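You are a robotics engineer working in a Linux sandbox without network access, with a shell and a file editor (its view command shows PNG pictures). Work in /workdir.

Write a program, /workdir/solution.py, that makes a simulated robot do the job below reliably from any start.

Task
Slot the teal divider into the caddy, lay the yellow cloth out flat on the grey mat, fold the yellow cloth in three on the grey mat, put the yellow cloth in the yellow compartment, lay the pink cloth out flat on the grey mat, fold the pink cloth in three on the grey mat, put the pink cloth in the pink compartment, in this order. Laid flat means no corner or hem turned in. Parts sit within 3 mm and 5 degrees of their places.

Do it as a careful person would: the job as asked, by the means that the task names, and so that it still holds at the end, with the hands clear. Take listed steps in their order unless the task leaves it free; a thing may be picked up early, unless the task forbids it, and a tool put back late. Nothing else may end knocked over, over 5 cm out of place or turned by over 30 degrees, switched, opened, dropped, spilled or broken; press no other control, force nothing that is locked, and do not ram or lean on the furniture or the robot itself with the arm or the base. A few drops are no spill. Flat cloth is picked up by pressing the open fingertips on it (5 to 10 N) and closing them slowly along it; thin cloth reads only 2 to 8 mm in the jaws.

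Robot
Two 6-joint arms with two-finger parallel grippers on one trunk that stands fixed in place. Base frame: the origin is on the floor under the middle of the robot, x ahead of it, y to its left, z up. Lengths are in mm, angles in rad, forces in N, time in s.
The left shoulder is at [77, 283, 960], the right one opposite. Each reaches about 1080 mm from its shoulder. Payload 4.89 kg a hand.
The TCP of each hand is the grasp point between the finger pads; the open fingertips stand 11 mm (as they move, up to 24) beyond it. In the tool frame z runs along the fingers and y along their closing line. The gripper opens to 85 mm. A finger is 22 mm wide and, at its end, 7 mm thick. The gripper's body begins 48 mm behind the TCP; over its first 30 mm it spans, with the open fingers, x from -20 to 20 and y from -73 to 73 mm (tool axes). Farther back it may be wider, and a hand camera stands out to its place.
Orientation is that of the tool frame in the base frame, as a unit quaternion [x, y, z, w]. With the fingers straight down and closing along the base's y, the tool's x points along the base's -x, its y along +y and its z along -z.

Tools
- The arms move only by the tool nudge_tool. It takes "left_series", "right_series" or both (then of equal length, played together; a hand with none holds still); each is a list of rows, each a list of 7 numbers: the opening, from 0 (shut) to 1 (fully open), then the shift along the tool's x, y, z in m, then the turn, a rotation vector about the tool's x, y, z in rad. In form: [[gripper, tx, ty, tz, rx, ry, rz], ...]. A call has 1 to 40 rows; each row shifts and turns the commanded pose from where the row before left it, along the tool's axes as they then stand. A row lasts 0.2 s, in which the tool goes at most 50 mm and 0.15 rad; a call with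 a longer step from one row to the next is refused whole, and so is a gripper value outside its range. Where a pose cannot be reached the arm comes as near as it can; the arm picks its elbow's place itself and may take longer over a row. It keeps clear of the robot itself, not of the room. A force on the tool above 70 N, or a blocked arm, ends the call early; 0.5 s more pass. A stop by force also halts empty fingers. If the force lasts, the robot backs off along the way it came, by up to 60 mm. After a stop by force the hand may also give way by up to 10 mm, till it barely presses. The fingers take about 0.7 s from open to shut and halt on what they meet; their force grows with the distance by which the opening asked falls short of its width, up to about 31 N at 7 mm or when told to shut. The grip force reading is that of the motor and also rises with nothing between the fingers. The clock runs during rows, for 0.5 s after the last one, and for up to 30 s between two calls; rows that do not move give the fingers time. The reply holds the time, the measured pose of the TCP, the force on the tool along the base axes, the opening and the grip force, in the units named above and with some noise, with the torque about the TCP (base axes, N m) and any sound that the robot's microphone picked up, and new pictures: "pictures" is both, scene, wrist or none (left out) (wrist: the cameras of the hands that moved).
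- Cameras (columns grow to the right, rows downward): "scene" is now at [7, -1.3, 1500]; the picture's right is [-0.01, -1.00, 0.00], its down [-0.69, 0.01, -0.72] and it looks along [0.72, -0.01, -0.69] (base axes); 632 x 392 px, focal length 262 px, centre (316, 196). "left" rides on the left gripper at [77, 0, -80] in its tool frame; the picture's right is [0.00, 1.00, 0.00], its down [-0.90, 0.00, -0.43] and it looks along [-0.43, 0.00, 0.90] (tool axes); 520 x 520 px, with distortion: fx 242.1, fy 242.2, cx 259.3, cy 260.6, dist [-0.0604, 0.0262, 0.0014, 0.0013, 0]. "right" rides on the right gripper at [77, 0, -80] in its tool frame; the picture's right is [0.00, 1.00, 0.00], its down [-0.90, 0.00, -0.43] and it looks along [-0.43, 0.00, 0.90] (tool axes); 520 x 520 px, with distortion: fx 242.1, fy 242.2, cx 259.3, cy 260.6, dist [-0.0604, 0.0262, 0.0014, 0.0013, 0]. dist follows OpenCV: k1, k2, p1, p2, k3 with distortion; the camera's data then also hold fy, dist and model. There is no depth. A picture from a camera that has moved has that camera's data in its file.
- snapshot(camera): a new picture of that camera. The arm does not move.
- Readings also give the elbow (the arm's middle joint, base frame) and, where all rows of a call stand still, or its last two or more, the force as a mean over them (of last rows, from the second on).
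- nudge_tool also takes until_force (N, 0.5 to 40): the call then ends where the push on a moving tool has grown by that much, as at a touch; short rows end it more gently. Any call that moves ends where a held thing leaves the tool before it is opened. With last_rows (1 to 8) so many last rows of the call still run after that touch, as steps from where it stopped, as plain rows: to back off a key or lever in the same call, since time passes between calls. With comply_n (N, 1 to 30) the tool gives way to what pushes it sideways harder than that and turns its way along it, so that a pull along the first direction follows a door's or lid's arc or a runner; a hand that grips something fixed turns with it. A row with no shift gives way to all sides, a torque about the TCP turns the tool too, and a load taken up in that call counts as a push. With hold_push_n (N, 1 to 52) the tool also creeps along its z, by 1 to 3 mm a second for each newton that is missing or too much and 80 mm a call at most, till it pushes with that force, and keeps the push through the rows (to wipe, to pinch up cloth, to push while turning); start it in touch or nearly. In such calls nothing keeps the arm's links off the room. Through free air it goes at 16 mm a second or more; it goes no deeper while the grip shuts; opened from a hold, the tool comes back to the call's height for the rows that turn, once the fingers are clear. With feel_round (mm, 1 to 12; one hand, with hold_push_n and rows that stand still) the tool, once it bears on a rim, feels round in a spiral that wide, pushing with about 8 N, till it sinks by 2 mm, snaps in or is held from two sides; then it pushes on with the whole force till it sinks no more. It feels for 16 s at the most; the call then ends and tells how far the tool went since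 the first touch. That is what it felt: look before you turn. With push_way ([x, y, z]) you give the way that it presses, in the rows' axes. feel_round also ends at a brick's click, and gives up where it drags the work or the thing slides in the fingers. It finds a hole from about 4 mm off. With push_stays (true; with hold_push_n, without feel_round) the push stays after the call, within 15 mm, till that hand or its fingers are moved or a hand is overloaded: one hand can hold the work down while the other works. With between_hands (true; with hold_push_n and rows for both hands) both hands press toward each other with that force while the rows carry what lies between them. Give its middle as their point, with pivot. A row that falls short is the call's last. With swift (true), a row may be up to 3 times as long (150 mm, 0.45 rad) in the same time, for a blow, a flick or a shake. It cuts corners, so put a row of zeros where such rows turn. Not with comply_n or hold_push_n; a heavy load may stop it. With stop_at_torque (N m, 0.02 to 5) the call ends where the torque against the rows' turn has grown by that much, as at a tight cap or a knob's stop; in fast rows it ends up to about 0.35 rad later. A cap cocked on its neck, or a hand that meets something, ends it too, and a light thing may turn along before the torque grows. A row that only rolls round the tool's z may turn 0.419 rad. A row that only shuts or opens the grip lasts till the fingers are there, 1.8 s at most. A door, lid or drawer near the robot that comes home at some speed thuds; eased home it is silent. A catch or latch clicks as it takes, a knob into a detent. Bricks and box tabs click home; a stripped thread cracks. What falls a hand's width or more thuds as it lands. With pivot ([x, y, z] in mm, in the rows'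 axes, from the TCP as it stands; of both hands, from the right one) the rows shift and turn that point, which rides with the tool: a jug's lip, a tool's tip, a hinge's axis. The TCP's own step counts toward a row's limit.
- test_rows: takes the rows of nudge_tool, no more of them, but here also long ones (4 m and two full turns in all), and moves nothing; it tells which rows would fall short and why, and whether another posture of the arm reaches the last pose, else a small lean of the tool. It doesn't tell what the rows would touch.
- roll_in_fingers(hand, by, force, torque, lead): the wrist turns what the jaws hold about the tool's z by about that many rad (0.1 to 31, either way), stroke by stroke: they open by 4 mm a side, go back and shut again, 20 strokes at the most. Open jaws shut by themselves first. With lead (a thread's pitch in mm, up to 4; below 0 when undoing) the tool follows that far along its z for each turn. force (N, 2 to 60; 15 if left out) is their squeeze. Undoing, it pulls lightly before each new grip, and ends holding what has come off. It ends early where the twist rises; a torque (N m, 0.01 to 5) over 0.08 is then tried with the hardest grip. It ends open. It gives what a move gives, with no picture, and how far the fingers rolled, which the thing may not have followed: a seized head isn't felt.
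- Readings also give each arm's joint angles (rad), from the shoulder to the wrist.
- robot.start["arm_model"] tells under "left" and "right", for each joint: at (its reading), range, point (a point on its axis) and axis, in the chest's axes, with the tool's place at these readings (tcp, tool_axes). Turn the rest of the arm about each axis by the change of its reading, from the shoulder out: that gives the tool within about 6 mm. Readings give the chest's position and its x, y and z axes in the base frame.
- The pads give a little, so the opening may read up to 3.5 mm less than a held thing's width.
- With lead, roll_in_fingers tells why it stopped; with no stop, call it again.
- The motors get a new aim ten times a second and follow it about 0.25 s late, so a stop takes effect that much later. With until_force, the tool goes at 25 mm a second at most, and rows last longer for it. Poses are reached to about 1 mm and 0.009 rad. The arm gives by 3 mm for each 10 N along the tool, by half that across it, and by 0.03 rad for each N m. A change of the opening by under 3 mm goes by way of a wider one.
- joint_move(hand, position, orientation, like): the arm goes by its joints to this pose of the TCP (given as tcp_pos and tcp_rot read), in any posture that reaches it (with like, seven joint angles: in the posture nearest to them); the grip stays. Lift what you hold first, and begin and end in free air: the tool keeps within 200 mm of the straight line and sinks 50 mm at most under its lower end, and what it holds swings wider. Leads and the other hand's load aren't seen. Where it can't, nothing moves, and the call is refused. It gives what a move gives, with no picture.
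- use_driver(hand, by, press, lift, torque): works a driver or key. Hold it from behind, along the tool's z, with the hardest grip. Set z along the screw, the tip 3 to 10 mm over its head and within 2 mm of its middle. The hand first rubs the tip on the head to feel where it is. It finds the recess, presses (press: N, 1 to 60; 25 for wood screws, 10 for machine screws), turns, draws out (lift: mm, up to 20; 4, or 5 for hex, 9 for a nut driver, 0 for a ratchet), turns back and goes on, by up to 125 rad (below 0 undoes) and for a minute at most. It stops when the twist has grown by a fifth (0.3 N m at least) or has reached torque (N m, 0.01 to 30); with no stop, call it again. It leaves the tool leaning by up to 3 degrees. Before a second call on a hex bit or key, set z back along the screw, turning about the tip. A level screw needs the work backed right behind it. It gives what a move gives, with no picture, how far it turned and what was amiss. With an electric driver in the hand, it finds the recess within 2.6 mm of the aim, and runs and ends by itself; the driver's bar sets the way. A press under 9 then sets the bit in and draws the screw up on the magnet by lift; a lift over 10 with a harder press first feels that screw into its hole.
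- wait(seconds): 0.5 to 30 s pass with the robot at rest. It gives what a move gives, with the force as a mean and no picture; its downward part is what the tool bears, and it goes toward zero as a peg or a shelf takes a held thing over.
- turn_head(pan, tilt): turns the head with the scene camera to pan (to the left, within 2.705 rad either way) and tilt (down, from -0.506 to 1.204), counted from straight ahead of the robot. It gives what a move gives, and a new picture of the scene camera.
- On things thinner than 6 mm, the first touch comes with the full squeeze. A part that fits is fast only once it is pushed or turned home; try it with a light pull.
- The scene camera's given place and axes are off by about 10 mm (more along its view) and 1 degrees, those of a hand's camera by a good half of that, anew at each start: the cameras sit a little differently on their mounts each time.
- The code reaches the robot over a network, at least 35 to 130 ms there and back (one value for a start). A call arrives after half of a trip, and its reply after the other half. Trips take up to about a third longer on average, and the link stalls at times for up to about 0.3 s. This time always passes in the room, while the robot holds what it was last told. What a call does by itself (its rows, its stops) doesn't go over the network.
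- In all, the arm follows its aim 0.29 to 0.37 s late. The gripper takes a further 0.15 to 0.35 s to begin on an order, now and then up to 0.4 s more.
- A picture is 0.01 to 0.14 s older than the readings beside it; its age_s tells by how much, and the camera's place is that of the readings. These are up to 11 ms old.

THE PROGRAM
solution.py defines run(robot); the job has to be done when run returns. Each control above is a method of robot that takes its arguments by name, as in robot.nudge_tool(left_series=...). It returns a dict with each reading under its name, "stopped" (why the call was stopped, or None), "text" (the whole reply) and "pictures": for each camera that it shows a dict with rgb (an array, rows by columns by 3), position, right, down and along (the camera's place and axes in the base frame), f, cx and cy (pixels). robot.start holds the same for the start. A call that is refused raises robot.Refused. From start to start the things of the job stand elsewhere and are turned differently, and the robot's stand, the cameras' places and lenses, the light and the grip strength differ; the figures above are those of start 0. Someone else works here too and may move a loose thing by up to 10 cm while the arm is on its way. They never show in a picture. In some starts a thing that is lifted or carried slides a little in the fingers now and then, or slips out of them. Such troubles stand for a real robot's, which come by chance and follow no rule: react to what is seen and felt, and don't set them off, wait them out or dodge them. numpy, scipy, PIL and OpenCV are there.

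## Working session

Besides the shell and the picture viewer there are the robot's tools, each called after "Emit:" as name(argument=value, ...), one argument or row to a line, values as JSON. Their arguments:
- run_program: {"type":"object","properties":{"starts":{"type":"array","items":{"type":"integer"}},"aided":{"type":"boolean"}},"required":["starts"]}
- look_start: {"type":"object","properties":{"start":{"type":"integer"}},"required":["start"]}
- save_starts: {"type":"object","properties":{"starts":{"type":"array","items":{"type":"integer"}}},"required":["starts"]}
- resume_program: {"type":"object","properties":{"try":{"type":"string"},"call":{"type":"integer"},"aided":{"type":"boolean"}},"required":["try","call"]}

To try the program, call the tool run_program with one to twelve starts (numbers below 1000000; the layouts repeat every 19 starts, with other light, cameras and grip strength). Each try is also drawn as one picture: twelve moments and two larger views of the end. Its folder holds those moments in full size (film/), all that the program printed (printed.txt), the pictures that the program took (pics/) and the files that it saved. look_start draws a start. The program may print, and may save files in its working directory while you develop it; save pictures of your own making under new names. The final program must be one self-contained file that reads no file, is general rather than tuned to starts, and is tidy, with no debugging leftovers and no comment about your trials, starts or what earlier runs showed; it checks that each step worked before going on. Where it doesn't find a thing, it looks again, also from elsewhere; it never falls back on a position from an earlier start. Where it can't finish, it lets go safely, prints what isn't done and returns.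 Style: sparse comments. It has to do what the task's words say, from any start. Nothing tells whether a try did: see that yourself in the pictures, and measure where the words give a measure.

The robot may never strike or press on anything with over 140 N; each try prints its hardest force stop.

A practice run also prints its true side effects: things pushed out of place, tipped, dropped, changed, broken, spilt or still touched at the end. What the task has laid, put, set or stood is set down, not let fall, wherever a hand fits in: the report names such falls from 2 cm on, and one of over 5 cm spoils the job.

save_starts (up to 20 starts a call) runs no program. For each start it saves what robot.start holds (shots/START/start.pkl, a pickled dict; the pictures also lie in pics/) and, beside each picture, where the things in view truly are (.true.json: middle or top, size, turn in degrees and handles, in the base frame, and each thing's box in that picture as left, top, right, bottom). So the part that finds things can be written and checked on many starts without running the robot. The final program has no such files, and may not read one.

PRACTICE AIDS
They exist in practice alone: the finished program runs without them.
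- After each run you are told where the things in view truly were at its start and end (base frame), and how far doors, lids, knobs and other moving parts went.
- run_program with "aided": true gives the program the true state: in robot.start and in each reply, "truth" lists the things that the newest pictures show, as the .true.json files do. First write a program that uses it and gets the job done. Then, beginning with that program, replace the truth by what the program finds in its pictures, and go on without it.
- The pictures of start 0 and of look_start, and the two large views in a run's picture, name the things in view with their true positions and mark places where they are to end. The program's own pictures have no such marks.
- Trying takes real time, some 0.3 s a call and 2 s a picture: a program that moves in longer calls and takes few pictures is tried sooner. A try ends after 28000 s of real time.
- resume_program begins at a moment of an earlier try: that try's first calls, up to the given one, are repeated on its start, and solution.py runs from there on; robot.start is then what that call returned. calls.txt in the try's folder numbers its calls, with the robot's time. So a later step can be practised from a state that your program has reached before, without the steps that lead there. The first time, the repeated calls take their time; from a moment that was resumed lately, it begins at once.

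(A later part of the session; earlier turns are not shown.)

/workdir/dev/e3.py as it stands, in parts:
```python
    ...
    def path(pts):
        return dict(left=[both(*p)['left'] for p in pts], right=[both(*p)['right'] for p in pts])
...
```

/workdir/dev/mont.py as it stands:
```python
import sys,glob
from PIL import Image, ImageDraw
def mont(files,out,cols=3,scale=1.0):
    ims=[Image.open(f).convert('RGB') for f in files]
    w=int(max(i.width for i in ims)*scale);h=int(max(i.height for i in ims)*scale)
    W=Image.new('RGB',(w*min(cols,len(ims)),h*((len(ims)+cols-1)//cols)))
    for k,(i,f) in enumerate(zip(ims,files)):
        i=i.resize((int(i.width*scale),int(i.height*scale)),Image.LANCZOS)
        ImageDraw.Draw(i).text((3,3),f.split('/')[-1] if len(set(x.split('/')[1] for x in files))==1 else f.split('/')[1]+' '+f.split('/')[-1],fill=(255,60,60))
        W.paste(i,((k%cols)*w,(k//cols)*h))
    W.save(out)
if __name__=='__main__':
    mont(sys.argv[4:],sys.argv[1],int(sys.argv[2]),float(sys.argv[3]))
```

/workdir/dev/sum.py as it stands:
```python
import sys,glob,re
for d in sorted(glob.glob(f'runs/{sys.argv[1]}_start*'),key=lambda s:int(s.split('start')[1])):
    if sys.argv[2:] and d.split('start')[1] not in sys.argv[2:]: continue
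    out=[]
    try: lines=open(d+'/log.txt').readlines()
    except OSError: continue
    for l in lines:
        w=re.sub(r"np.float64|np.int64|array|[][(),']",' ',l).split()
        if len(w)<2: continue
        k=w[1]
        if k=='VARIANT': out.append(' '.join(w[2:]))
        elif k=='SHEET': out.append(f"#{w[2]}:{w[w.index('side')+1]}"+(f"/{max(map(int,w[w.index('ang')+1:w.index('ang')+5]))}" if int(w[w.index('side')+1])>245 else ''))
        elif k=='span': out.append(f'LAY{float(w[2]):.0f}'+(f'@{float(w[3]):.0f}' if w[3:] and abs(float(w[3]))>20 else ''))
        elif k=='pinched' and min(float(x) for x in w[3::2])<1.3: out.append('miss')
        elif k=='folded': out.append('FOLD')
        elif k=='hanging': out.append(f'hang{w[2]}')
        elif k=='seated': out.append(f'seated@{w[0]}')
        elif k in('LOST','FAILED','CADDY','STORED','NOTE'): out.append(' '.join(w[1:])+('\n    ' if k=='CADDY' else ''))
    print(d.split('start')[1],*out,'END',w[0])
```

Emit:
run_program(
  starts=[97,95,100,70,71,50,58,74,98,99,102,105],
  aided=true,
)

```text
start 97: the program ran to its end; ended at 789 s after 402 calls; force stops 0; side effects: none; picture: runs/033_start97/film.png
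truly, at the start (base frame, mm): caddy divider middle [1006.0, -160.0, 768.0], turned -91.0 degrees; yellow cloth middle [709.0, 200.0, 756.0]; grey mat top [760.0, -125.0, 742.0], turned -90.0 degrees; yellow compartment top [765.0, -385.0, 745.0], turned -90.0 degrees; pink cloth middle [883.0, 183.0, 757.0]; pink compartment top [765.0, -515.0, 745.0], turned -90.0 degrees; tin middle [715.0, 370.0, 749.0], turned -78.0 degrees; wash tub middle [798.0, 193.0, 757.0], turned -96.0 degrees; pink box right front ear middle [689.0, 468.0, 741.0], turned to -0.0 degrees (shut 90.0, open 0.0); ring cutter middle [815.0, 370.0, 750.0], turned -90.0 degrees; pink box right side middle [791.0, 468.0, 741.0], turned to 0.0 degrees (shut 90.0, open 0.0)
truly, at the end (base frame, mm): caddy divider middle [1006.0, -160.0, 768.0], turned -91.0 degrees; yellow cloth middle [826.0, -133.0, 747.0]; grey mat top [760.0, -125.0, 742.0], turned -90.0 degrees; yellow compartment top [765.0, -385.0, 745.0], turned -90.0 degrees; pink cloth middle [880.0, 182.0, 757.0]; divider rest middle [1006.0, -160.0, 749.0], turned -91.0 degrees; wash tub middle [798.0, 193.0, 757.0], turned -96.0 degrees; cloth caddy middle [765.0, -450.0, 760.0], turned -90.0 degrees
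truly, parts that move: pink box right front ear turns from 90 (shut) to 0 (open) degrees: -0 at the start, -0 to -0 on the way, -0 at the end; pink box right side turns from 90 (shut) to 0 (open) degrees: 0 at the start, 0 to 0 on the way, 0 at the end; pink box inner wall turns from 90 (shut) to 0 (open) degrees: -0 at the start, -0 to -0 on the way, -0 at the end; pink box wall top turns from 90 (shut) to 0 (open) degrees: -0 at the start, -0 to -0 on the way, -0 at the end; pink box front wall turns from 90 (shut) to 0 (open) degrees: -0 at the start, -0 to -0 on the way, -0 at the end; pink box left front ear turns from 90 (shut) to 0 (open) degrees: -0 at the start, -0 to -0 on the way, -0 at the end; pink box right back ear turns from 90 (shut) to 0 (open) degrees: 0 at the start, 0 to 0 on the way, 0 at the end; pink box right lid wing turns from 90 (shut) to 0 (open) degrees: 0 at the start, 0 to 0 on the way, 0 at the end

start 95: the program ran to its end; ended at 817 s after 422 calls; force stops 0; side effects: none; picture: runs/033_start95/film.png
truly, at the start (base frame, mm): caddy divider middle [1021.0, -112.0, 768.0], turned -69.0 degrees; yellow cloth middle [703.0, 300.0, 756.0]; grey mat top [760.0, -25.0, 742.0], turned -90.0 degrees; yellow compartment top [765.0, -285.0, 745.0], turned -90.0 degrees; pink cloth middle [877.0, 318.0, 757.0]; pink compartment top [765.0, -415.0, 745.0], turned -90.0 degrees; cloth caddy middle [765.0, -350.0, 760.0], turned -90.0 degrees; wash tub middle [792.0, 311.0, 757.0], turned -85.0 degrees; tin middle [715.0, 470.0, 749.0], turned -78.0 degrees
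truly, at the end (base frame, mm): caddy divider middle [1021.0, -112.0, 768.0], turned -69.0 degrees; yellow cloth middle [831.0, -21.0, 746.0]; grey mat top [760.0, -25.0, 742.0], turned -90.0 degrees; yellow compartment top [765.0, -285.0, 745.0], turned -90.0 degrees; pink cloth middle [875.0, 317.0, 757.0]; divider rest middle [1021.0, -112.0, 749.0], turned -69.0 degrees; wash tub middle [792.0, 311.0, 757.0], turned -85.0 degrees; cloth caddy middle [765.0, -350.0, 760.0], turned -90.0 degrees
truly, parts that move: pink box right front ear turns from 90 (shut) to 0 (open) degrees: -0 at the start, -0 to -0 on the way, -0 at the end; pink box inner wall turns from 90 (shut) to 0 (open) degrees: -0 at the start, -0 to -0 on the way, -0 at the end; pink box wall top turns from 90 (shut) to 0 (open) degrees: -0 at the start, -0 to -0 on the way, -0 at the end; pink box front wall turns from 90 (shut) to 0 (open) degrees: -0 at the start, -0 to -0 on the way, -0 at the end; pink box right side turns from 90 (shut) to 0 (open) degrees: 0 at the start, 0 to 0 on the way, 0 at the end; pink box right back ear turns from 90 (shut) to 0 (open) degrees: 0 at the start, 0 to 0 on the way, 0 at the end; pink box right lid wing turns from 90 (shut) to 0 (open) degrees: 0 at the start, 0 to 0 on the way, 0 at the end

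start 100: the program ran to its end; ended at 745 s after 395 calls; force stops 0; side effects: none; picture: runs/033_start100/film.png
truly, at the start (base frame, mm): caddy divider middle [898.0, -115.0, 768.0], turned -71.0 degrees; yellow cloth middle [608.0, 331.0, 756.0]; grey mat top [660.0, 25.0, 742.0], turned -90.0 degrees; yellow compartment top [665.0, -235.0, 745.0], turned -90.0 degrees; pink cloth middle [781.0, 349.0, 757.0]; pink compartment top [665.0, -365.0, 745.0], turned -90.0 degrees; wash tub middle [696.0, 342.0, 757.0], turned -85.0 degrees; cloth caddy middle [665.0, -300.0, 760.0], turned -90.0 degrees; tin middle [615.0, 520.0, 749.0], turned -78.0 degrees; ring cutter middle [715.0, 520.0, 750.0], turned -90.0 degrees; pink box right front ear middle [589.0, 618.0, 741.0], turned to -0.0 degrees (shut 90.0, open 0.0); pink box right side middle [691.0, 618.0, 741.0], turned to 0.0 degrees (shut 90.0, open 0.0)
truly, at the end (base frame, mm): caddy divider middle [898.0, -115.0, 768.0], turned -71.0 degrees; yellow cloth middle [658.0, 50.0, 757.0]; grey mat top [660.0, 25.0, 742.0], turned -90.0 degrees; yellow compartment top [665.0, -235.0, 745.0], turned -90.0 degrees; pink cloth middle [779.0, 345.0, 757.0]; pink compartment top [665.0, -365.0, 745.0], turned -90.0 degrees; tin middle [615.0, 520.0, 749.0], turned -78.0 degrees; cloth caddy middle [665.0, -300.0, 760.0], turned -90.0 degrees; wash tub middle [696.0, 338.0, 757.0], turned -84.0 degrees; pink box right front ear middle [589.0, 618.0, 741.0], turned to -0.0 degrees (shut 90.0, open 0.0); ring cutter middle [715.0, 520.0, 750.0], turned -90.0 degrees; pink box right side middle [691.0, 618.0, 741.0], turned to 0.0 degrees (shut 90.0, open 0.0); divider rest middle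 [898.0, -115.0, 749.0], turned -71.0 degrees; pink box inner wall middle [533.0, 730.0, 741.0], turned to -0.0 degrees (shut 90.0, open 0.0); pink box wall top middle [561.0, 730.0, 741.0], turned to -0.0 degrees (shut 90.0, open 0.0); pink box front wall middle [590.0, 730.0, 741.0], turned to -0.0 degrees (shut 90.0, open 0.0)
truly, parts that move: pink box right front ear turns from 90 (shut) to 0 (open) degrees: -0 at the start, -0 to -0 on the way, -0 at the end; pink box right side turns from 90 (shut) to 0 (open) degrees: 0 at the start, 0 to 0 on the way, 0 at the end; pink box inner wall turns from 90 (shut) to 0 (open) degrees: -0 at the start, -0 to -0 on the way, -0 at the end; pink box wall top turns from 90 (shut) to 0 (open) degrees: -0 at the start, -0 to -0 on the way, -0 at the end; pink box front wall turns from 90 (shut) to 0 (open) degrees: -0 at the start, -0 to -0 on the way, -0 at the end; pink box right back ear turns from 90 (shut) to 0 (open) degrees: 0 at the start, 0 to 0 on the way, 0 at the end; pink box right lid wing turns from 90 (shut) to 0 (open) degrees: 0 at the start, 0 to 0 on the way, 0 at the end

start 70: the program ran to its end; ended at 763 s after 399 calls; force stops 0; side effects: none; picture: runs/033_start70/film.png
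truly, at the start (base frame, mm): caddy divider middle [880.0, -11.0, 768.0], turned -95.0 degrees; yellow cloth middle [648.0, 277.0, 756.0]; grey mat top [660.0, -25.0, 742.0], turned -90.0 degrees; yellow compartment top [665.0, -285.0, 745.0], turned -90.0 degrees; pink cloth middle [818.0, 314.0, 757.0]; pink compartment top [665.0, -415.0, 745.0], turned -90.0 degrees; cloth caddy middle [665.0, -350.0, 760.0], turned -90.0 degrees; wash tub middle [734.0, 298.0, 757.0], turned -79.0 degrees; tin middle [615.0, 470.0, 749.0], turned -78.0 degrees; ring cutter middle [715.0, 470.0, 750.0], turned -90.0 degrees; pink box right side middle [691.0, 568.0, 741.0], turned to 0.0 degrees (shut 90.0, open 0.0); pink box right front ear middle [589.0, 568.0, 741.0], turned to -0.0 degrees (shut 90.0, open 0.0); pink box right back ear middle [793.0, 568.0, 741.0], turned to 0.0 degrees (shut 90.0, open 0.0)
truly, at the end (base frame, mm): caddy divider middle [880.0, -11.0, 768.0], turned -95.0 degrees; yellow cloth middle [736.0, -22.0, 748.0]; grey mat top [660.0, -25.0, 742.0], turned -90.0 degrees; yellow compartment top [665.0, -285.0, 745.0], turned -90.0 degrees; pink cloth middle [816.0, 310.0, 757.0]; divider rest middle [880.0, -11.0, 749.0], turned -95.0 degrees; wash tub middle [734.0, 295.0, 757.0], turned -78.0 degrees; cloth caddy middle [665.0, -350.0, 760.0], turned -90.0 degrees; tin middle [615.0, 470.0, 749.0], turned -78.0 degrees
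truly, parts that move: pink box right side turns from 90 (shut) to 0 (open) degrees: 0 at the start, 0 to 0 on the way, 0 at the end; pink box right front ear turns from 90 (shut) to 0 (open) degrees: -0 at the start, -0 to -0 on the way, -0 at the end; pink box right back ear turns from 90 (shut) to 0 (open) degrees: 0 at the start, 0 to 0 on the way, 0 at the end; pink box inner wall turns from 90 (shut) to 0 (open) degrees: -0 at the start, -0 to -0 on the way, -0 at the end; pink box wall top turns from 90 (shut) to 0 (open) degrees: -0 at the start, -0 to -0 on the way, -0 at the end; pink box front wall turns from 90 (shut) to 0 (open) degrees: -0 at the start, -0 to -0 on the way, -0 at the end; pink box right lid wing turns from 90 (shut) to 0 (open) degrees: 0 at the start, 0 to 0 on the way, 0 at the end

start 71: the program ran to its end; ended at 861 s after 435 calls; force stops 0; side effects: none; picture: runs/033_start71/film.png
truly, at the start (base frame, mm): caddy divider middle [961.0, -185.0, 768.0], turned -109.0 degrees; yellow cloth middle [633.0, 209.0, 756.0]; grey mat top [710.0, -75.0, 742.0], turned -90.0 degrees; yellow compartment top [715.0, -335.0, 745.0], turned -90.0 degrees; pink cloth middle [807.0, 207.0, 757.0]; pink compartment top [715.0, -465.0, 745.0], turned -90.0 degrees; wash tub middle [722.0, 210.0, 757.0], turned -91.0 degrees; cloth caddy middle [715.0, -400.0, 760.0], turned -90.0 degrees; tin middle [665.0, 420.0, 749.0], turned -78.0 degrees; ring cutter middle [765.0, 420.0, 750.0], turned -90.0 degrees; divider rest middle [961.0, -185.0, 749.0], turned -109.0 degrees; pink box right front ear middle [639.0, 518.0, 741.0], turned to -0.0 degrees (shut 90.0, open 0.0); pink box right side middle [741.0,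 518.0, 741.0], turned to 0.0 degrees (shut 90.0, open 0.0)
truly, at the end (base frame, mm): caddy divider middle [961.0, -185.0, 768.0], turned -109.0 degrees; yellow cloth middle [772.0, -81.0, 748.0]; grey mat top [710.0, -75.0, 742.0], turned -90.0 degrees; yellow compartment top [715.0, -335.0, 745.0], turned -90.0 degrees; pink cloth middle [805.0, 207.0, 757.0]; divider rest middle [961.0, -185.0, 749.0], turned -109.0 degrees; wash tub middle [722.0, 210.0, 757.0], turned -91.0 degrees; cloth caddy middle [715.0, -400.0, 760.0], turned -90.0 degrees
truly, parts that move: pink box right front ear turns from 90 (shut) to 0 (open) degrees: -0 at the start, -0 to -0 on the way, -0 at the end; pink box right side turns from 90 (shut) to 0 (open) degrees: 0 at the start, 0 to 0 on the way, 0 at the end; pink box inner wall turns from 90 (shut) to 0 (open) degrees: -0 at the start, -0 to -0 on the way, -0 at the end; pink box wall top turns from 90 (shut) to 0 (open) degrees: -0 at the start, -0 to -0 on the way, -0 at the end; pink box front wall turns from 90 (shut) to 0 (open) degrees: -0 at the start, -0 to -0 on the way, -0 at the end; pink box right back ear turns from 90 (shut) to 0 (open) degrees: 0 at the start, 0 to 0 on the way, 0 at the end; pink box right lid wing turns from 90 (shut) to 0 (open) degrees: 0 at the start, 0 to 0 on the way, 0 at the end

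start 50: the program ran to its end; ended at 852 s after 435 calls; force stops 0; side effects: none; picture: runs/033_start50/film.png
truly, at the start (base frame, mm): caddy divider middle [958.0, 84.0, 768.0], turned -84.0 degrees; yellow cloth middle [685.0, 377.0, 756.0]; grey mat top [710.0, 75.0, 742.0], turned -90.0 degrees; yellow compartment top [715.0, -185.0, 745.0], turned -90.0 degrees; pink cloth middle [859.0, 370.0, 757.0]; pink compartment top [715.0, -315.0, 745.0], turned -90.0 degrees; cloth caddy middle [715.0, -250.0, 760.0], turned -90.0 degrees; wash tub middle [774.0, 375.0, 757.0], turned -93.0 degrees
truly, at the end (base frame, mm): caddy divider middle [958.0, 84.0, 768.0], turned -84.0 degrees; yellow cloth middle [734.0, 73.0, 744.0]; grey mat top [710.0, 75.0, 742.0], turned -90.0 degrees; yellow compartment top [715.0, -185.0, 745.0], turned -90.0 degrees; pink cloth middle [857.0, 371.0, 757.0]; divider rest middle [958.0, 84.0, 749.0], turned -84.0 degrees; wash tub middle [775.0, 376.0, 757.0], turned -93.0 degrees; cloth caddy middle [715.0, -250.0, 760.0], turned -90.0 degrees
truly, parts that move: pink box right front ear turns from 90 (shut) to 0 (open) degrees: -0 at the start, -0 to -0 on the way, -0 at the end; pink box right side turns from 90 (shut) to 0 (open) degrees: 0 at the start, 0 to 0 on the way, 0 at the end; pink box right back ear turns from 90 (shut) to 0 (open) degrees: 0 at the start, 0 to 0 on the way, 0 at the end; pink box right lid wing turns from 90 (shut) to 0 (open) degrees: 0 at the start, 0 to 0 on the way, 0 at the end; pink box front wall turns from 90 (shut) to 0 (open) degrees: -0 at the start, -0 to -0 on the way, -0 at the end; pink box wall top turns from 90 (shut) to 0 (open) degrees: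 -0 at the start, -0 to -0 on the way, -0 at the end; pink box inner wall turns from 90 (shut) to 0 (open) degrees: -0 at the start, -0 to -0 on the way, -0 at the end

start 58: the program ran to its end; ended at 735 s after 379 calls; force stops 0; side effects: none; picture: runs/033_start58/film.png
truly, at the start (base frame, mm): caddy divider middle [904.0, -158.0, 768.0], turned -101.0 degrees; yellow cloth middle [596.0, 238.0, 756.0]; grey mat top [660.0, -75.0, 742.0], turned -90.0 degrees; yellow compartment top [665.0, -335.0, 745.0], turned -90.0 degrees; pink cloth middle [769.0, 218.0, 757.0]; pink compartment top [665.0, -465.0, 745.0], turned -90.0 degrees; cloth caddy middle [665.0, -400.0, 760.0], turned -90.0 degrees; wash tub middle [685.0, 230.0, 757.0], turned -97.0 degrees; tin middle [615.0, 420.0, 749.0], turned -78.0 degrees; ring cutter middle [715.0, 420.0, 750.0], turned -90.0 degrees; divider rest middle [904.0, -158.0, 749.0], turned -101.0 degrees; pink box right front ear middle [589.0, 518.0, 741.0], turned to -0.0 degrees (shut 90.0, open 0.0)
truly, at the end (base frame, mm): caddy divider middle [904.0, -158.0, 768.0], turned -101.0 degrees; yellow cloth middle [730.0, -68.0, 748.0]; grey mat top [660.0, -75.0, 742.0], turned -90.0 degrees; yellow compartment top [665.0, -335.0, 745.0], turned -90.0 degrees; pink cloth middle [766.0, 218.0, 757.0]; divider rest middle [904.0, -158.0, 749.0], turned -101.0 degrees; wash tub middle [683.0, 231.0, 757.0], turned -98.0 degrees; cloth caddy middle [665.0, -400.0, 760.0], turned -90.0 degrees
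truly, parts that move: pink box right front ear turns from 90 (shut) to 0 (open) degrees: -0 at the start, -0 to -0 on the way, -0 at the end; pink box inner wall turns from 90 (shut) to 0 (open) degrees: -0 at the start, -0 to -0 on the way, -0 at the end; pink box wall top turns from 90 (shut) to 0 (open) degrees: -0 at the start, -0 to -0 on the way, -0 at the end; pink box front wall turns from 90 (shut) to 0 (open) degrees: -0 at the start, -0 to -0 on the way, -0 at the end; pink box right side turns from 90 (shut) to 0 (open) degrees: 0 at the start, 0 to 0 on the way, 0 at the end; pink box right back ear turns from 90 (shut) to 0 (open) degrees: 0 at the start, 0 to 0 on the way, 0 at the end; pink box right lid wing turns from 90 (shut) to 0 (open) degrees: 0 at the start, 0 to 0 on the way, 0 at the end

start 74: the program ran to its end; ended at 759 s after 368 calls; force stops 0; side effects: none; picture: runs/033_start74/film.png
truly, at the start (base frame, mm): caddy divider middle [1010.0, -75.0, 768.0], turned -112.0 degrees; yellow cloth middle [702.0, 311.0, 756.0]; grey mat top [760.0, 25.0, 742.0], turned -90.0 degrees; yellow compartment top [765.0, -235.0, 745.0], turned -90.0 degrees; pink cloth middle [876.0, 313.0, 757.0]; pink compartment top [765.0, -365.0, 745.0], turned -90.0 degrees; wash tub middle [791.0, 314.0, 757.0], turned -90.0 degrees; cloth caddy middle [765.0, -300.0, 760.0], turned -90.0 degrees; tin middle [715.0, 520.0, 749.0], turned -78.0 degrees
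truly, at the end (base frame, mm): caddy divider middle [1010.0, -75.0, 768.0], turned -112.0 degrees; yellow cloth middle [820.0, 17.0, 748.0]; grey mat top [760.0, 25.0, 742.0], turned -90.0 degrees; yellow compartment top [765.0, -235.0, 745.0], turned -90.0 degrees; pink cloth middle [874.0, 313.0, 757.0]; divider rest middle [1010.0, -75.0, 749.0], turned -112.0 degrees; wash tub middle [791.0, 314.0, 757.0], turned -90.0 degrees; cloth caddy middle [765.0, -300.0, 760.0], turned -90.0 degrees; ring cutter middle [815.0, 520.0, 750.0], turned -90.0 degrees; tin middle [715.0, 520.0, 749.0], turned -78.0 degrees
truly, parts that move: pink box right front ear turns from 90 (shut) to 0 (open) degrees: -0 at the start, -0 to -0 on the way, -0 at the end; pink box inner wall turns from 90 (shut) to 0 (open) degrees: -0 at the start, -0 to -0 on the way, -0 at the end; pink box right side turns from 90 (shut) to 0 (open) degrees: 0 at the start, 0 to 0 on the way, 0 at the end; pink box right back ear turns from 90 (shut) to 0 (open) degrees: 0 at the start, 0 to 0 on the way, 0 at the end; pink box right lid wing turns from 90 (shut) to 0 (open) degrees: 0 at the start, 0 to 0 on the way, 0 at the end; pink box front wall turns from 90 (shut) to 0 (open) degrees: -0 at the start, -0 to -0 on the way, -0 at the end; pink box wall top turns from 90 (shut) to 0 (open) degrees: -0 at the start, -0 to -0 on the way, -0 at the end; pink box back wall turns from 90 (shut) to 0 (open) degrees: -0 at the start, -0 to -0 on the way, -0 at the end

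start 98: the program ran to its end; ended at 131 s after 71 calls; force stops 0; side effects: none; picture: runs/033_start98/film.png
truly, at the start (base frame, mm): caddy divider middle [925.0, 15.0, 768.0], turned -93.0 degrees; yellow cloth middle [708.0, 301.0, 756.0]; grey mat top [710.0, 25.0, 742.0], turned -90.0 degrees; yellow compartment top [715.0, -235.0, 745.0], turned -90.0 degrees; pink cloth middle [883.0, 308.0, 757.0]; pink compartment top [715.0, -365.0, 745.0], turned -90.0 degrees; cloth caddy middle [715.0, -300.0, 760.0], turned -90.0 degrees; tin middle [665.0, 520.0, 749.0], turned -78.0 degrees; wash tub middle [797.0, 307.0, 757.0], turned -89.0 degrees; ring cutter middle [765.0, 520.0, 750.0], turned -90.0 degrees; pink box right front ear middle [639.0, 618.0, 741.0], turned to -0.0 degrees (shut 90.0, open 0.0); pink box right side middle [741.0, 618.0, 741.0], turned to 0.0 degrees (shut 90.0, open 0.0)
truly, at the end (base frame, mm): caddy divider middle [925.0, 15.0, 768.0], turned -93.0 degrees; yellow cloth middle [801.0, 9.0, 749.0]; grey mat top [710.0, 25.0, 742.0], turned -90.0 degrees; pink cloth middle [880.0, 307.0, 757.0]; wash tub middle [797.0, 306.0, 757.0], turned -89.0 degrees; ring cutter middle [765.0, 520.0, 750.0], turned -90.0 degrees; tin middle [665.0, 520.0, 749.0], turned -78.0 degrees; divider rest middle [925.0, 15.0, 749.0], turned -93.0 degrees; pink box right side middle [741.0, 618.0, 741.0], turned to 0.0 degrees (shut 90.0, open 0.0); pink box right back ear middle [843.0, 618.0, 741.0], turned to 0.0 degrees (shut 90.0, open 0.0); pink box right front ear middle [639.0, 618.0, 741.0], turned to -0.0 degrees (shut 90.0, open 0.0); pink box right lid wing middle [943.0, 629.0, 741.0], turned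 to 0.0 degrees (shut 90.0, open 0.0); pink box middle [741.0, 730.0, 741.0], turned -90.0 degrees; pink box back wall middle [843.0, 730.0, 741.0], turned to -0.0 degrees (shut 90.0, open 0.0); pink box front wall middle [640.0, 730.0, 741.0], turned to -0.0 degrees (shut 90.0, open 0.0)
truly, parts that move: pink box right front ear turns from 90 (shut) to 0 (open) degrees: -0 at the start, -0 to -0 on the way, -0 at the end; pink box right side turns from 90 (shut) to 0 (open) degrees: 0 at the start, 0 to 0 on the way, 0 at the end; pink box inner wall turns from 90 (shut) to 0 (open) degrees: -0 at the start, -0 to -0 on the way, -0 at the end; pink box wall top turns from 90 (shut) to 0 (open) degrees: -0 at the start, -0 to -0 on the way, -0 at the end; pink box right back ear turns from 90 (shut) to 0 (open) degrees: 0 at the start, 0 to 0 on the way, 0 at the end; pink box front wall turns from 90 (shut) to 0 (open) degrees: -0 at the start, -0 to -0 on the way, -0 at the end; pink box right lid wing turns from 90 (shut) to 0 (open) degrees: 0 at the start, 0 to 0 on the way, 0 at the end; pink box back wall turns from 90 (shut) to 0 (open) degrees: -0 at the start, -0 to -0 on the way, -0 at the end

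start 99: the program ran to its end; ended at 720 s after 347 calls; force stops 0; side effects: none; picture: runs/033_start99/film.png
truly, at the start (base frame, mm): caddy divider middle [845.0, -176.0, 768.0], turned -98.0 degrees; yellow cloth middle [555.0, 252.0, 756.0]; grey mat top [610.0, -75.0, 742.0], turned -90.0 degrees; yellow compartment top [615.0, -335.0, 745.0], turned -90.0 degrees; pink cloth middle [729.0, 261.0, 757.0]; pink compartment top [615.0, -465.0, 745.0], turned -90.0 degrees; wash tub middle [644.0, 258.0, 757.0], turned -88.0 degrees; cloth caddy middle [615.0, -400.0, 760.0], turned -90.0 degrees; ring cutter middle [665.0, 420.0, 750.0], turned -90.0 degrees; tin middle [565.0, 420.0, 749.0], turned -78.0 degrees; divider rest middle [845.0, -176.0, 749.0], turned -98.0 degrees; pink box right side middle [641.0, 518.0, 741.0], turned to 0.0 degrees (shut 90.0, open 0.0)
truly, at the end (base frame, mm): caddy divider middle [845.0, -176.0, 768.0], turned -98.0 degrees; yellow cloth middle [615.0, -90.0, 754.0]; grey mat top [610.0, -75.0, 742.0], turned -90.0 degrees; yellow compartment top [615.0, -335.0, 745.0], turned -90.0 degrees; pink cloth middle [726.0, 260.0, 757.0]; pink compartment top [615.0, -465.0, 745.0], turned -90.0 degrees; cloth caddy middle [615.0, -400.0, 760.0], turned -90.0 degrees; wash tub middle [644.0, 258.0, 757.0], turned -88.0 degrees; divider rest middle [845.0, -176.0, 749.0], turned -98.0 degrees
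truly, parts that move: pink box right side turns from 90 (shut) to 0 (open) degrees: 0 at the start, 0 to 0 on the way, 0 at the end; pink box right front ear turns from 90 (shut) to 0 (open) degrees: -0 at the start, -0 to -0 on the way, -0 at the end; pink box inner wall turns from 90 (shut) to 0 (open) degrees: -0 at the start, -0 to -0 on the way, -0 at the end; pink box wall top turns from 90 (shut) to 0 (open) degrees: -0 at the start, -0 to -0 on the way, -0 at the end; pink box front wall turns from 90 (shut) to 0 (open) degrees: -0 at the start, -0 to -0 on the way, -0 at the end; pink box right back ear turns from 90 (shut) to 0 (open) degrees: 0 at the start, 0 to 0 on the way, 0 at the end; pink box right lid wing turns from 90 (shut) to 0 (open) degrees: 0 at the start, 0 to 0 on the way, 0 at the end

start 102: the program ran to its end; ended at 687 s after 338 calls; force stops 0; side effects: none; picture: runs/033_start102/film.png
truly, at the start (base frame, mm): caddy divider middle [950.0, -119.0, 768.0], turned -103.0 degrees; yellow cloth middle [742.0, 307.0, 756.0]; grey mat top [710.0, -25.0, 742.0], turned -90.0 degrees; yellow compartment top [715.0, -285.0, 745.0], turned -90.0 degrees; pink cloth middle [907.0, 250.0, 757.0]; pink compartment top [715.0, -415.0, 745.0], turned -90.0 degrees; tin middle [665.0, 470.0, 749.0], turned -78.0 degrees; cloth caddy middle [715.0, -350.0, 760.0], turned -90.0 degrees; wash tub middle [827.0, 280.0, 757.0], turned -110.0 degrees; ring cutter middle [765.0, 470.0, 750.0], turned -90.0 degrees; pink box right front ear middle [639.0, 568.0, 741.0], turned to -0.0 degrees (shut 90.0, open 0.0)
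truly, at the end (base frame, mm): caddy divider middle [950.0, -119.0, 768.0], turned -103.0 degrees; yellow cloth middle [662.0, -22.0, 746.0]; grey mat top [710.0, -25.0, 742.0], turned -90.0 degrees; yellow compartment top [715.0, -285.0, 745.0], turned -90.0 degrees; pink cloth middle [905.0, 251.0, 757.0]; pink compartment top [715.0, -415.0, 745.0], turned -90.0 degrees; tin middle [665.0, 470.0, 749.0], turned -78.0 degrees; pink box right front ear middle [639.0, 568.0, 741.0], turned to -0.0 degrees (shut 90.0, open 0.0); cloth caddy middle [715.0, -350.0, 760.0], turned -90.0 degrees; pink box inner wall middle [583.0, 680.0, 741.0], turned to -0.0 degrees (shut 90.0, open 0.0); pink box wall top middle [611.0, 680.0, 741.0], turned to -0.0 degrees (shut 90.0, open 0.0); ring cutter middle [765.0, 470.0, 750.0], turned -90.0 degrees; pink box front wall middle [640.0, 680.0, 741.0], turned to -0.0 degrees (shut 90.0, open 0.0); pink box right side middle [741.0, 568.0, 741.0], turned to 0.0 degrees (shut 90.0, open 0.0)
truly, parts that move: pink box right front ear turns from 90 (shut) to 0 (open) degrees: -0 at the start, -0 to -0 on the way, -0 at the end; pink box inner wall turns from 90 (shut) to 0 (open) degrees: -0 at the start, -0 to -0 on the way, -0 at the end; pink box wall top turns from 90 (shut) to 0 (open) degrees: -0 at the start, -0 to -0 on the way, -0 at the end; pink box front wall turns from 90 (shut) to 0 (open) degrees: -0 at the start, -0 to -0 on the way, -0 at the end; pink box right side turns from 90 (shut) to 0 (open) degrees: 0 at the start, 0 to 0 on the way, 0 at the end; pink box right back ear turns from 90 (shut) to 0 (open) degrees: 0 at the start, 0 to 0 on the way, 0 at the end; pink box right lid wing turns from 90 (shut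) to 0 (open) degrees: 0 at the start, 0 to 0 on the way, 0 at the end; pink box back wall turns from 90 (shut) to 0 (open) degrees: -0 at the start, -0 to -0 on the way, -0 at the end

start 105: the program ran to its end; ended at 605 s after 291 calls; force stops 0; side effects: none; picture: runs/033_start105/film.png
truly, at the start (base frame, mm): caddy divider middle [891.0, 35.0, 768.0], turned -101.0 degrees; yellow cloth middle [673.0, 321.0, 756.0]; grey mat top [660.0, 25.0, 742.0], turned -90.0 degrees; yellow compartment top [665.0, -235.0, 745.0], turned -90.0 degrees; pink cloth middle [848.0, 313.0, 757.0]; pink compartment top [665.0, -365.0, 745.0], turned -90.0 degrees; cloth caddy middle [665.0, -300.0, 760.0], turned -90.0 degrees; tin middle [615.0, 520.0, 749.0], turned -78.0 degrees; wash tub middle [762.0, 319.0, 757.0], turned -94.0 degrees; ring cutter middle [715.0, 520.0, 750.0], turned -90.0 degrees; pink box right front ear middle [589.0, 618.0, 741.0], turned to -0.0 degrees (shut 90.0, open 0.0)
truly, at the end (base frame, mm): caddy divider middle [891.0, 35.0, 768.0], turned -101.0 degrees; yellow cloth middle [662.0, -4.0, 754.0]; grey mat top [660.0, 25.0, 742.0], turned -90.0 degrees; yellow compartment top [665.0, -235.0, 745.0], turned -90.0 degrees; pink cloth middle [843.0, 312.0, 756.0]; pink compartment top [665.0, -365.0, 745.0], turned -90.0 degrees; tin middle [615.0, 520.0, 749.0], turned -78.0 degrees; pink box right front ear middle [589.0, 618.0, 741.0], turned to -0.0 degrees (shut 90.0, open 0.0); cloth caddy middle [665.0, -300.0, 760.0], turned -90.0 degrees; ring cutter middle [715.0, 520.0, 750.0], turned -90.0 degrees; divider rest middle [891.0, 35.0, 749.0], turned -101.0 degrees; wash tub middle [762.0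, 319.0, 757.0], turned -94.0 degrees; pink box right side middle [691.0, 618.0, 741.0], turned to 0.0 degrees (shut 90.0, open 0.0); pink box inner wall middle [533.0, 730.0, 741.0], turned to -0.0 degrees (shut 90.0, open 0.0); pink box wall top middle [561.0, 730.0, 741.0], turned to -0.0 degrees (shut 90.0, open 0.0); pink box front wall middle [590.0, 730.0, 741.0], turned to -0.0 degrees (shut 90.0, open 0.0)
truly, parts that move: pink box right front ear turns from 90 (shut) to 0 (open) degrees: -0 at the start, -0 to -0 on the way, -0 at the end; pink box right side turns from 90 (shut) to 0 (open) degrees: 0 at the start, 0 to 0 on the way, 0 at the end; pink box inner wall turns from 90 (shut) to 0 (open) degrees: -0 at the start, -0 to -0 on the way, -0 at the end; pink box wall top turns from 90 (shut) to 0 (open) degrees: -0 at the start, -0 to -0 on the way, -0 at the end; pink box front wall turns from 90 (shut) to 0 (open) degrees: -0 at the start, -0 to -0 on the way, -0 at the end; pink box right back ear turns from 90 (shut) to 0 (open) degrees: 0 at the start, 0 to 0 on the way, 0 at the end; pink box right lid wing turns from 90 (shut) to 0 (open) degrees: 0 at the start, 0 to 0 on the way, 0 at the end; pink box back wall turns from 90 (shut) to 0 (open) degrees: -0 at the start, -0 to -0 on the way, -0 at the end
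```

```bash
cd /workdir; python3 dev/sum.py 033 | sed 's/NOTE //g; s/ F [0-9.]* [0-9.]*//g; s/#[0-9]*://g' | cut -c1-1500; for d in runs/033_start*; do echo -n "$d "; grep -m1 "NOTE S" $d/log.txt; done; grep -h "stopped" runs/033_start*/log.txt | grep -v "as much as was asked;" | cut -c1-150
```

```text
50 172 LAY167 248/94 253/124 251/98 255/98 FOLD 150 gap 36 S 2.4 4.0 hang108 W 2.4 3.7 145 gap 32 S 2.8 4.9 hang84 W 2.8 4.9 145 gap 40 S 4.6 9.2 press 9.2 > 8.6 rise 8.6 > 6.5 hang88 W 3.2 3.9 143 LAY228 211 LAY223 235 LAY229 246/102 252/102 253/102 252/102 253/102 252/102 LAY227 247/115 252/102 252/106 253/102 252/102 LAY228 249/105 253/107 253/102 253/102 254/98 253/103 LAY230 242 250/102 253/107 253/98 253/101 LAY228 248/107 252/109 FAILED time END 851.7
58 172 LAY180 238 LAY226 245 250/123 254/116 253/129 254/120 LAY225@-87 250/148 255/141 255/137 255/141 254/128 255/134 LAY234@-90 240 LAY214@-88 252/119 252/111 253/107 254/102 FOLD 151 gap 32 S 2.5 8.1 rock 8.0 > 3.1 hang88 W 2.5 3.1 141 gap 40 S 3.6 8.3 press 8.3 > 8.3 rise 8.3 > 6.2 hang88 W 2.9 4.1 139 gap 36 S 9.5 4.4 rise 9.5 > 6.9 shift 6.9 > 8.5 ease 8.5 > 9.2 regather 9.2 > 7.5 hang108 W 3.3 3.9 134 LAY231 237 LAY225 248/106 255/102 miss FOLD END 731.5
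70 171 LAY180 246/102 254/111 FOLD 154 gap 32 S 7.1 7.3 rock 7.1 7.3 > 2.1 3.0 hang188 W 2.1 3.0 171 LAY239 241 LOST left 0.6 158 miss LAY256@-76 148 miss miss LAY256 172 LAY256 191 miss LAY224@-28 245 254/111 255/111 255/106 FOLD 153 gap 40 S 5.9 5.1 hang116 W 2.3 2.3 143 gap 36 S 6.0 2.7 hang104 W 2.3 2.6 145 gap 32 S 2.3 8.8 shift 8.8 > 2.3 hang112 W 2.3 2.3 146 LAY248 247/123 miss LAY228 247/107 255/103 FOLD END 758.6
71 172 LAY176 225 LAY222 234 LAY201 249/101 253/107 255/103 256/102 FOLD 155 gap 40 S 4.5 2.6 hang88 W 3.7 2.6 143 gap 36 S 3.2 6.9 rise 6.9 > 2.7 hang64 W 3.2 2.7 141 gap 32 S 3.9 3.2 hang64 W 3.7 3.2 137 LAY235 195 miss LAY256@46 181 LAY193@-38 230 LAY225 251/116 249/106 254/115 250/111 254/110 251/106 miss LAY231 245 255/111 251/111 255/111 249/115 LAY227 243 miss LAY229 241 254/115 246/111 251/112 254/116 FOLD END 856.5
74 172 LAY161 234 LOST right 0.2 141 LAY256@87 152 miss miss miss 177 LAY202@40 205 LAY222@81 247/123 252/112 253/106 253/111 254/110 253/111 LOST left 0.2 LOST right 0.0 154 miss LAY196@71 191 LAY185@-33 238 LAY228@-92 235 LAY221@-94 245 250/118 251/110 252/119 252/109 253/102 LAY226 243 252/111 254/109 FOLD END 754.9
95 172 LAY169 246/103 255/102 FOLD 157 gap 36 S 2.5 3.8 hang100 W 2.5 2.5 141 gap 32 S 2.5 3.0 hang100 W 2.5 2.8 145 gap 40 S 2.5 2.9 hang88 W 2.5 2.5 145 LAY233 188 LAY240@42 194 LAY256 LOST left 0.4 150 LOST right 0.0 142 LAY225@75 195 miss LAY219@-22 243 250/106 254/107 254/106 FOLD 155 gap 36 S 4.3 2.6 hang96 W 2.5 2.6 144 gap 32 S 3.3 8.7 shift 8.7 > 3.2 hang76 W 2.7 3.2 139 LAY232 202 LAY201@75 236 LAY213@-94 249/106 249/115 254/116 254/111 FOLD END 812.8
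97 170 LAY188 251/106 254/111 FOLD 155 gap 40 S 3.5 3.2 hang96 W 3.2 3.2 144 gap 36 S 3.7 10.8 rise 10.8 > 8.4 shift 8.4 > 3.6 hang84 W 3.3 3.6 141 gap 32 S 2.9 10.0 shift 10.0 > 8.4 ease 8.4 > 6.9 regather 6.9 > 3.9 hang88 W 2.2 3.5 143 miss LAY239 248/102 254/106 251/102 254/107 251/106 LAY230 250/110 249/106 254/102 251/106 254/102 253/98 LAY226 249/106 253/106 251/104 254/106 253/102 LAY228 247/115 251/111 255/111 255/106 255/110 255/102 FOLD END 785.0
98 172 string 160 LAY239@-85 FAILED the yellow cloth could not be seen END 130.8
99 172 miss string 146 LAY219@48 242 miss LAY227 250/106 252/106 255/102 CADDY FLAT at 212.8
     string 139 LAY230@79 210 LAY210@-31 240 LAY218 252/111 253/111 253/110 253/111 254/124 254/120 miss LAY225 250/125 252/132 254/121 252/128 255/125 LAY245@88 177 LAY235@-59 189 LAY225@22 LOST right 0.1 END 700.2
100 172 LAY176 248/119 255/112 256/108 256/107 FOLD 155 gap 40 S 6.4 5.0 hang88 W 2.3 2.7 141 gap 36 S 2.9 3.2 hang76 W 2.9 2.8 145 gap 32 S 2.7 2.9 hang92 W 2.7 2.9 144 LAY229 211 LAY231 246/128 253/119 254/115 255/116 254/107 FOLD 152 gap 40 S 9.9 4.4 press 9.9 > 10.3 rise 10.3 > 10.2 shift 10.2 > 2.6 hang92 W 2.6 2.7 140 LAY236 243 LAY226 252/103 254/111 FOLD 147 gap 36 S 4.6 3.7 hang88 W 2.7 2.8 136 LAY227 145 miss miss LAY209 214 LOST left 0.2 END 727.4
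102 173 string 143 LAY108@48 189 LAY220@-64 247/102 254/102 254/98 CADDY FLAT at 194.0
     string 190 LAY232@-58 196 LAY222@33 198 LAY256@44 207 208 miss LAY219@-21 236 miss LAY217 235 miss LAY215 246/128 252/109 248/116 254/107 CADDY FLAT at 552.2
     string 153 LAY256@-68 153 LAY170@-37 233 LOST left right 0.0 0.0 END 683.1
105 172 miss string 160 LAY173@-69 167 LAY256 146 LAY244 187 LAY209@25 237 miss LAY222@-90 250/124 251/103 254/106 255/106 CADDY FLAT at 351.8
     string 139 miss LAY225@88 222 LAY206@55 235 LAY213 244 252/114 251/111 254/107 CADDY FLAT at 572.8
     string END 590.4
runs/033_start100  172.2 NOTE S 6.4 5.0 F 11.8 4.8
runs/033_start102 runs/033_start105 runs/033_start50  173.6 NOTE S 2.4 4.0 F 20.9 20.6
runs/033_start58  481.4 NOTE S 2.5 8.1 F 21.5 21.3
runs/033_start70  142.8 NOTE S 7.1 7.3 F 6.4 6.9
runs/033_start71  246.8 NOTE S 4.5 2.6 F 8.3 13.5
runs/033_start74 runs/033_start95  135.2 NOTE S 2.5 3.8 F 39.0 10.5
runs/033_start97  145.5 NOTE S 3.5 3.2 F 22.0 9.3
runs/033_start98 runs/033_start99  423.1    stopped: stopped in row 1 (right hand): the held thing left the tool; the commanded pose is now the measured one
 679.0    stopped: stopped in row 7 (left hand): the held thing left the tool; the commanded pose is now the measured one
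 265.6    stopped: stopped in row 1 (left hand): the held thing left the tool; the commanded pose is now the measured one
 717.9    stopped: stopped in row 1 (right hand): the held thing left the tool; the commanded pose is now the measured one
 420.5    stopped: stopped in row 1 (left hand): the held thing left the tool; the commanded pose is now the measured one
 692.0    stopped: stopped in row 1 (right hand): the held thing left the tool; the commanded pose is now the measured one
 738.1    stopped: stopped in row 1 (right hand): the held thing left the tool; the commanded pose is now the measured one
 405.3    stopped: stopped in row 25 (right hand): the held thing left the tool; the commanded pose is now the measured one
 579.0    stopped: stopped in row 3 (left hand): the held thing left the tool; the commanded pose is now the measured one
 360.1    stopped: stopped in row 6 (right hand): the held thing left the tool; the commanded pose is now the measured one
 423.4    stopped: stopped in row 3 (left hand): the held thing left the tool; the commanded pose is now the measured one
 445.2    stopped: stopped in row 1 (left hand): the held thing left the tool; the commanded pose is now the measured one
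 146.2    stopped: stopped in row 1 (left hand): the held thing left the tool; the commanded pose is now the measured one
 473.7    stopped: stopped in row 1 (left hand): the held thing left the tool; the commanded pose is now the measured one
 606.8    stopped: stopped in row 5 (right hand): the held thing left the tool; the commanded pose is now the measured one
 700.2    stopped: stopped in row 6 (right hand): the held thing left the tool; the commanded pose is now the measured one
```

```bash
cd /workdir; tail -12 runs/033_start98/log.txt | cut -c1-200; ls runs/033_start98/pics/*.png | tail -12; grep -n "SHEET\|span\|pinched" runs/033_start99/log.txt | cut -c1-120 | tail -22; python3 - <<'EOF'
import glob,sys
sys.path.insert(0,'dev')
from mont import mont
g=lambda s,a,b:[f for f in sorted(glob.glob(f'runs/033_start{s}/top*.png')) if a<=int(f.split('top')[1][:2])<=b]
fs=g(50,16,19)+g(50,30,32)+g(71,27,29)+g(71,36,39)+g(99,14,24)+g(58,7,9)
import cv2,numpy as np
T=[]
for f in fs:
    im=cv2.resize(cv2.imread(f)[90:430,90:430],None,fx=.7,fy=.7,interpolation=cv2.INTER_AREA); cv2.putText(im,f.split('start')[1][:9],(2,12),0,0.45,(0,0,255),1); T.append(im)
n=7; T+=[T[0]*0]*(-len(T)%n)
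cv2.imwrite('v/a.png',np.vstack([np.hstack(T[i:i+n]) for i in range(0,len(T),n)]))
EOF
```

```text
  78.5 SHEET 2 [-52.  -6.] 25 size [238. 157.] side 160 ang [155, 145, 124, 92] sides [240.  66. 182. 140.] top [(26.0, [16, 7, 2, 4])]
  78.5   take left [795.82  -2.64 741.17] 32 -174.91 [ 0.  0. -0.]
  78.5   take right [548.82 -24.64 741.17] 2 5.09 [27.73  2.47  0.  ]
  78.5   apart 211.39
  85.0   unmoved 0.04
  88.1    stopped: stopped in row 5 (right hand): the force on the tool changed by as much as was asked; the commanded pose now lies on the row's line, as far along as the tool got
  90.8   touch [1.78 6.22] [(array([-1.4,  0.2,  7.8]), [-0.03, 0.12, 0.05]), (array([-3.2, -0.7,  6.8]), [-0.17, 0.07, -0.05])]
  93.5   shut [('left', 2.0), ('right', 3.2)]
  94.3   pinched [('left', 2.0), ('right', 2.3)]
 102.9    stopped: stopped in row 10 (right hand): the force on the tool changed by as much as was asked; the commanded pose now lies on the row's line, as far along as the tool got
 102.9   span 239.29 -84.91 1
 130.8 FAILED the yellow cloth could not be seen
runs/033_start98/pics/026_scene.png
runs/033_start98/pics/028_scene.png
runs/033_start98/pics/029_scene.png
runs/033_start98/pics/031_left.png
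runs/033_start98/pics/051_right.png
runs/033_start98/pics/055_right.png
runs/033_start98/pics/076_right.png
runs/033_start98/pics/079_right.png
runs/033_start98/pics/081_right.png
runs/033_start98/pics/083_right.png
runs/033_start98/pics/085_right.png
runs/033_start98/pics/088_right.png
76: 369.7 SHEET 10 [ 29. -10.] 4 size [262. 261.] side 252 ang [102, 94, 94, 111] sides [243. 250. 252. 248.] top [(10.0
78: 387.6 SHEET 11 [-17. -12.] -3 size [263. 261.] side 253 ang [98, 99, 98, 111] sides [241. 255. 253. 250.] top [(10.0
80: 405.2 SHEET 12 [ 25. -19.] 4 size [260. 265.] side 253 ang [102, 102, 90, 110] sides [242. 253. 255. 251.] top [(11.
82: 423.1 SHEET 13 [-18. -13.] -3 size [265. 261.] side 253 ang [106, 99, 86, 111] sides [240. 253. 255. 252.] top [(11.
84: 440.8 SHEET 14 [ 16. -12.] 1 size [262. 266.] side 254 ang [107, 95, 90, 124] sides [243. 253. 257. 252.] top [(7.0,
86: 458.5 SHEET 15 [-17. -11.] -3 size [266. 262.] side 254 ang [102, 94, 87, 120] sides [244. 254. 256. 253.] top [(7.0
94: 473.7   pinched [('left', 0.1), ('right', 1.9)]
97: 482.6   pinched [('left', 2.1)]
99: 489.1   span 224.8 -2.93 -1
100: 506.8 SHEET 16 [-30.  -4.] -1 size [259. 262.] side 250 ang [111, 95, 93, 125] sides [229. 252. 256. 252.] top [(12
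102: 527.0 SHEET 17 [ 28. -16.] 2 size [257. 269.] side 252 ang [98, 98, 90, 132] sides [242. 250. 256. 252.] top [(10.0
104: 544.0 SHEET 18 [-12. -10.] -2 size [265. 262.] side 254 ang [99, 94, 90, 121] sides [243. 253. 256. 256.] top [(10.
106: 561.7 SHEET 19 [ 33. -14.] 1 size [257. 269.] side 252 ang [102, 94, 95, 128] sides [240. 252. 256. 254.] top [(12.
108: 580.4 SHEET 20 [-15.  -8.] -2 size [266. 262.] side 255 ang [102, 94, 90, 125] sides [244. 254. 257. 255.] top [(10
116: 598.5   pinched [('left', 1.8), ('right', 2.1)]
118: 606.8   span 244.81 87.99 1
119: 627.9 SHEET 21 [-26. 114.] 23 size [306. 161.] side 177 ang [152, 123, 124, 150] sides [256.  93. 298.  17.] top [(
127: 645.2   pinched [('left', 1.5), ('right', 1.4)]
129: 653.8   span 234.82 -59.04 1
130: 672.5 SHEET 22 [73.  4.] 15 size [183. 295.] side 189 ang [133, 94, 132, 128] sides [ 96. 233. 180. 275.] top [(25.
137: 688.7   pinched [('left', 1.9), ('right', 1.7)]
139: 694.7   span 225.08 21.62 -1
```

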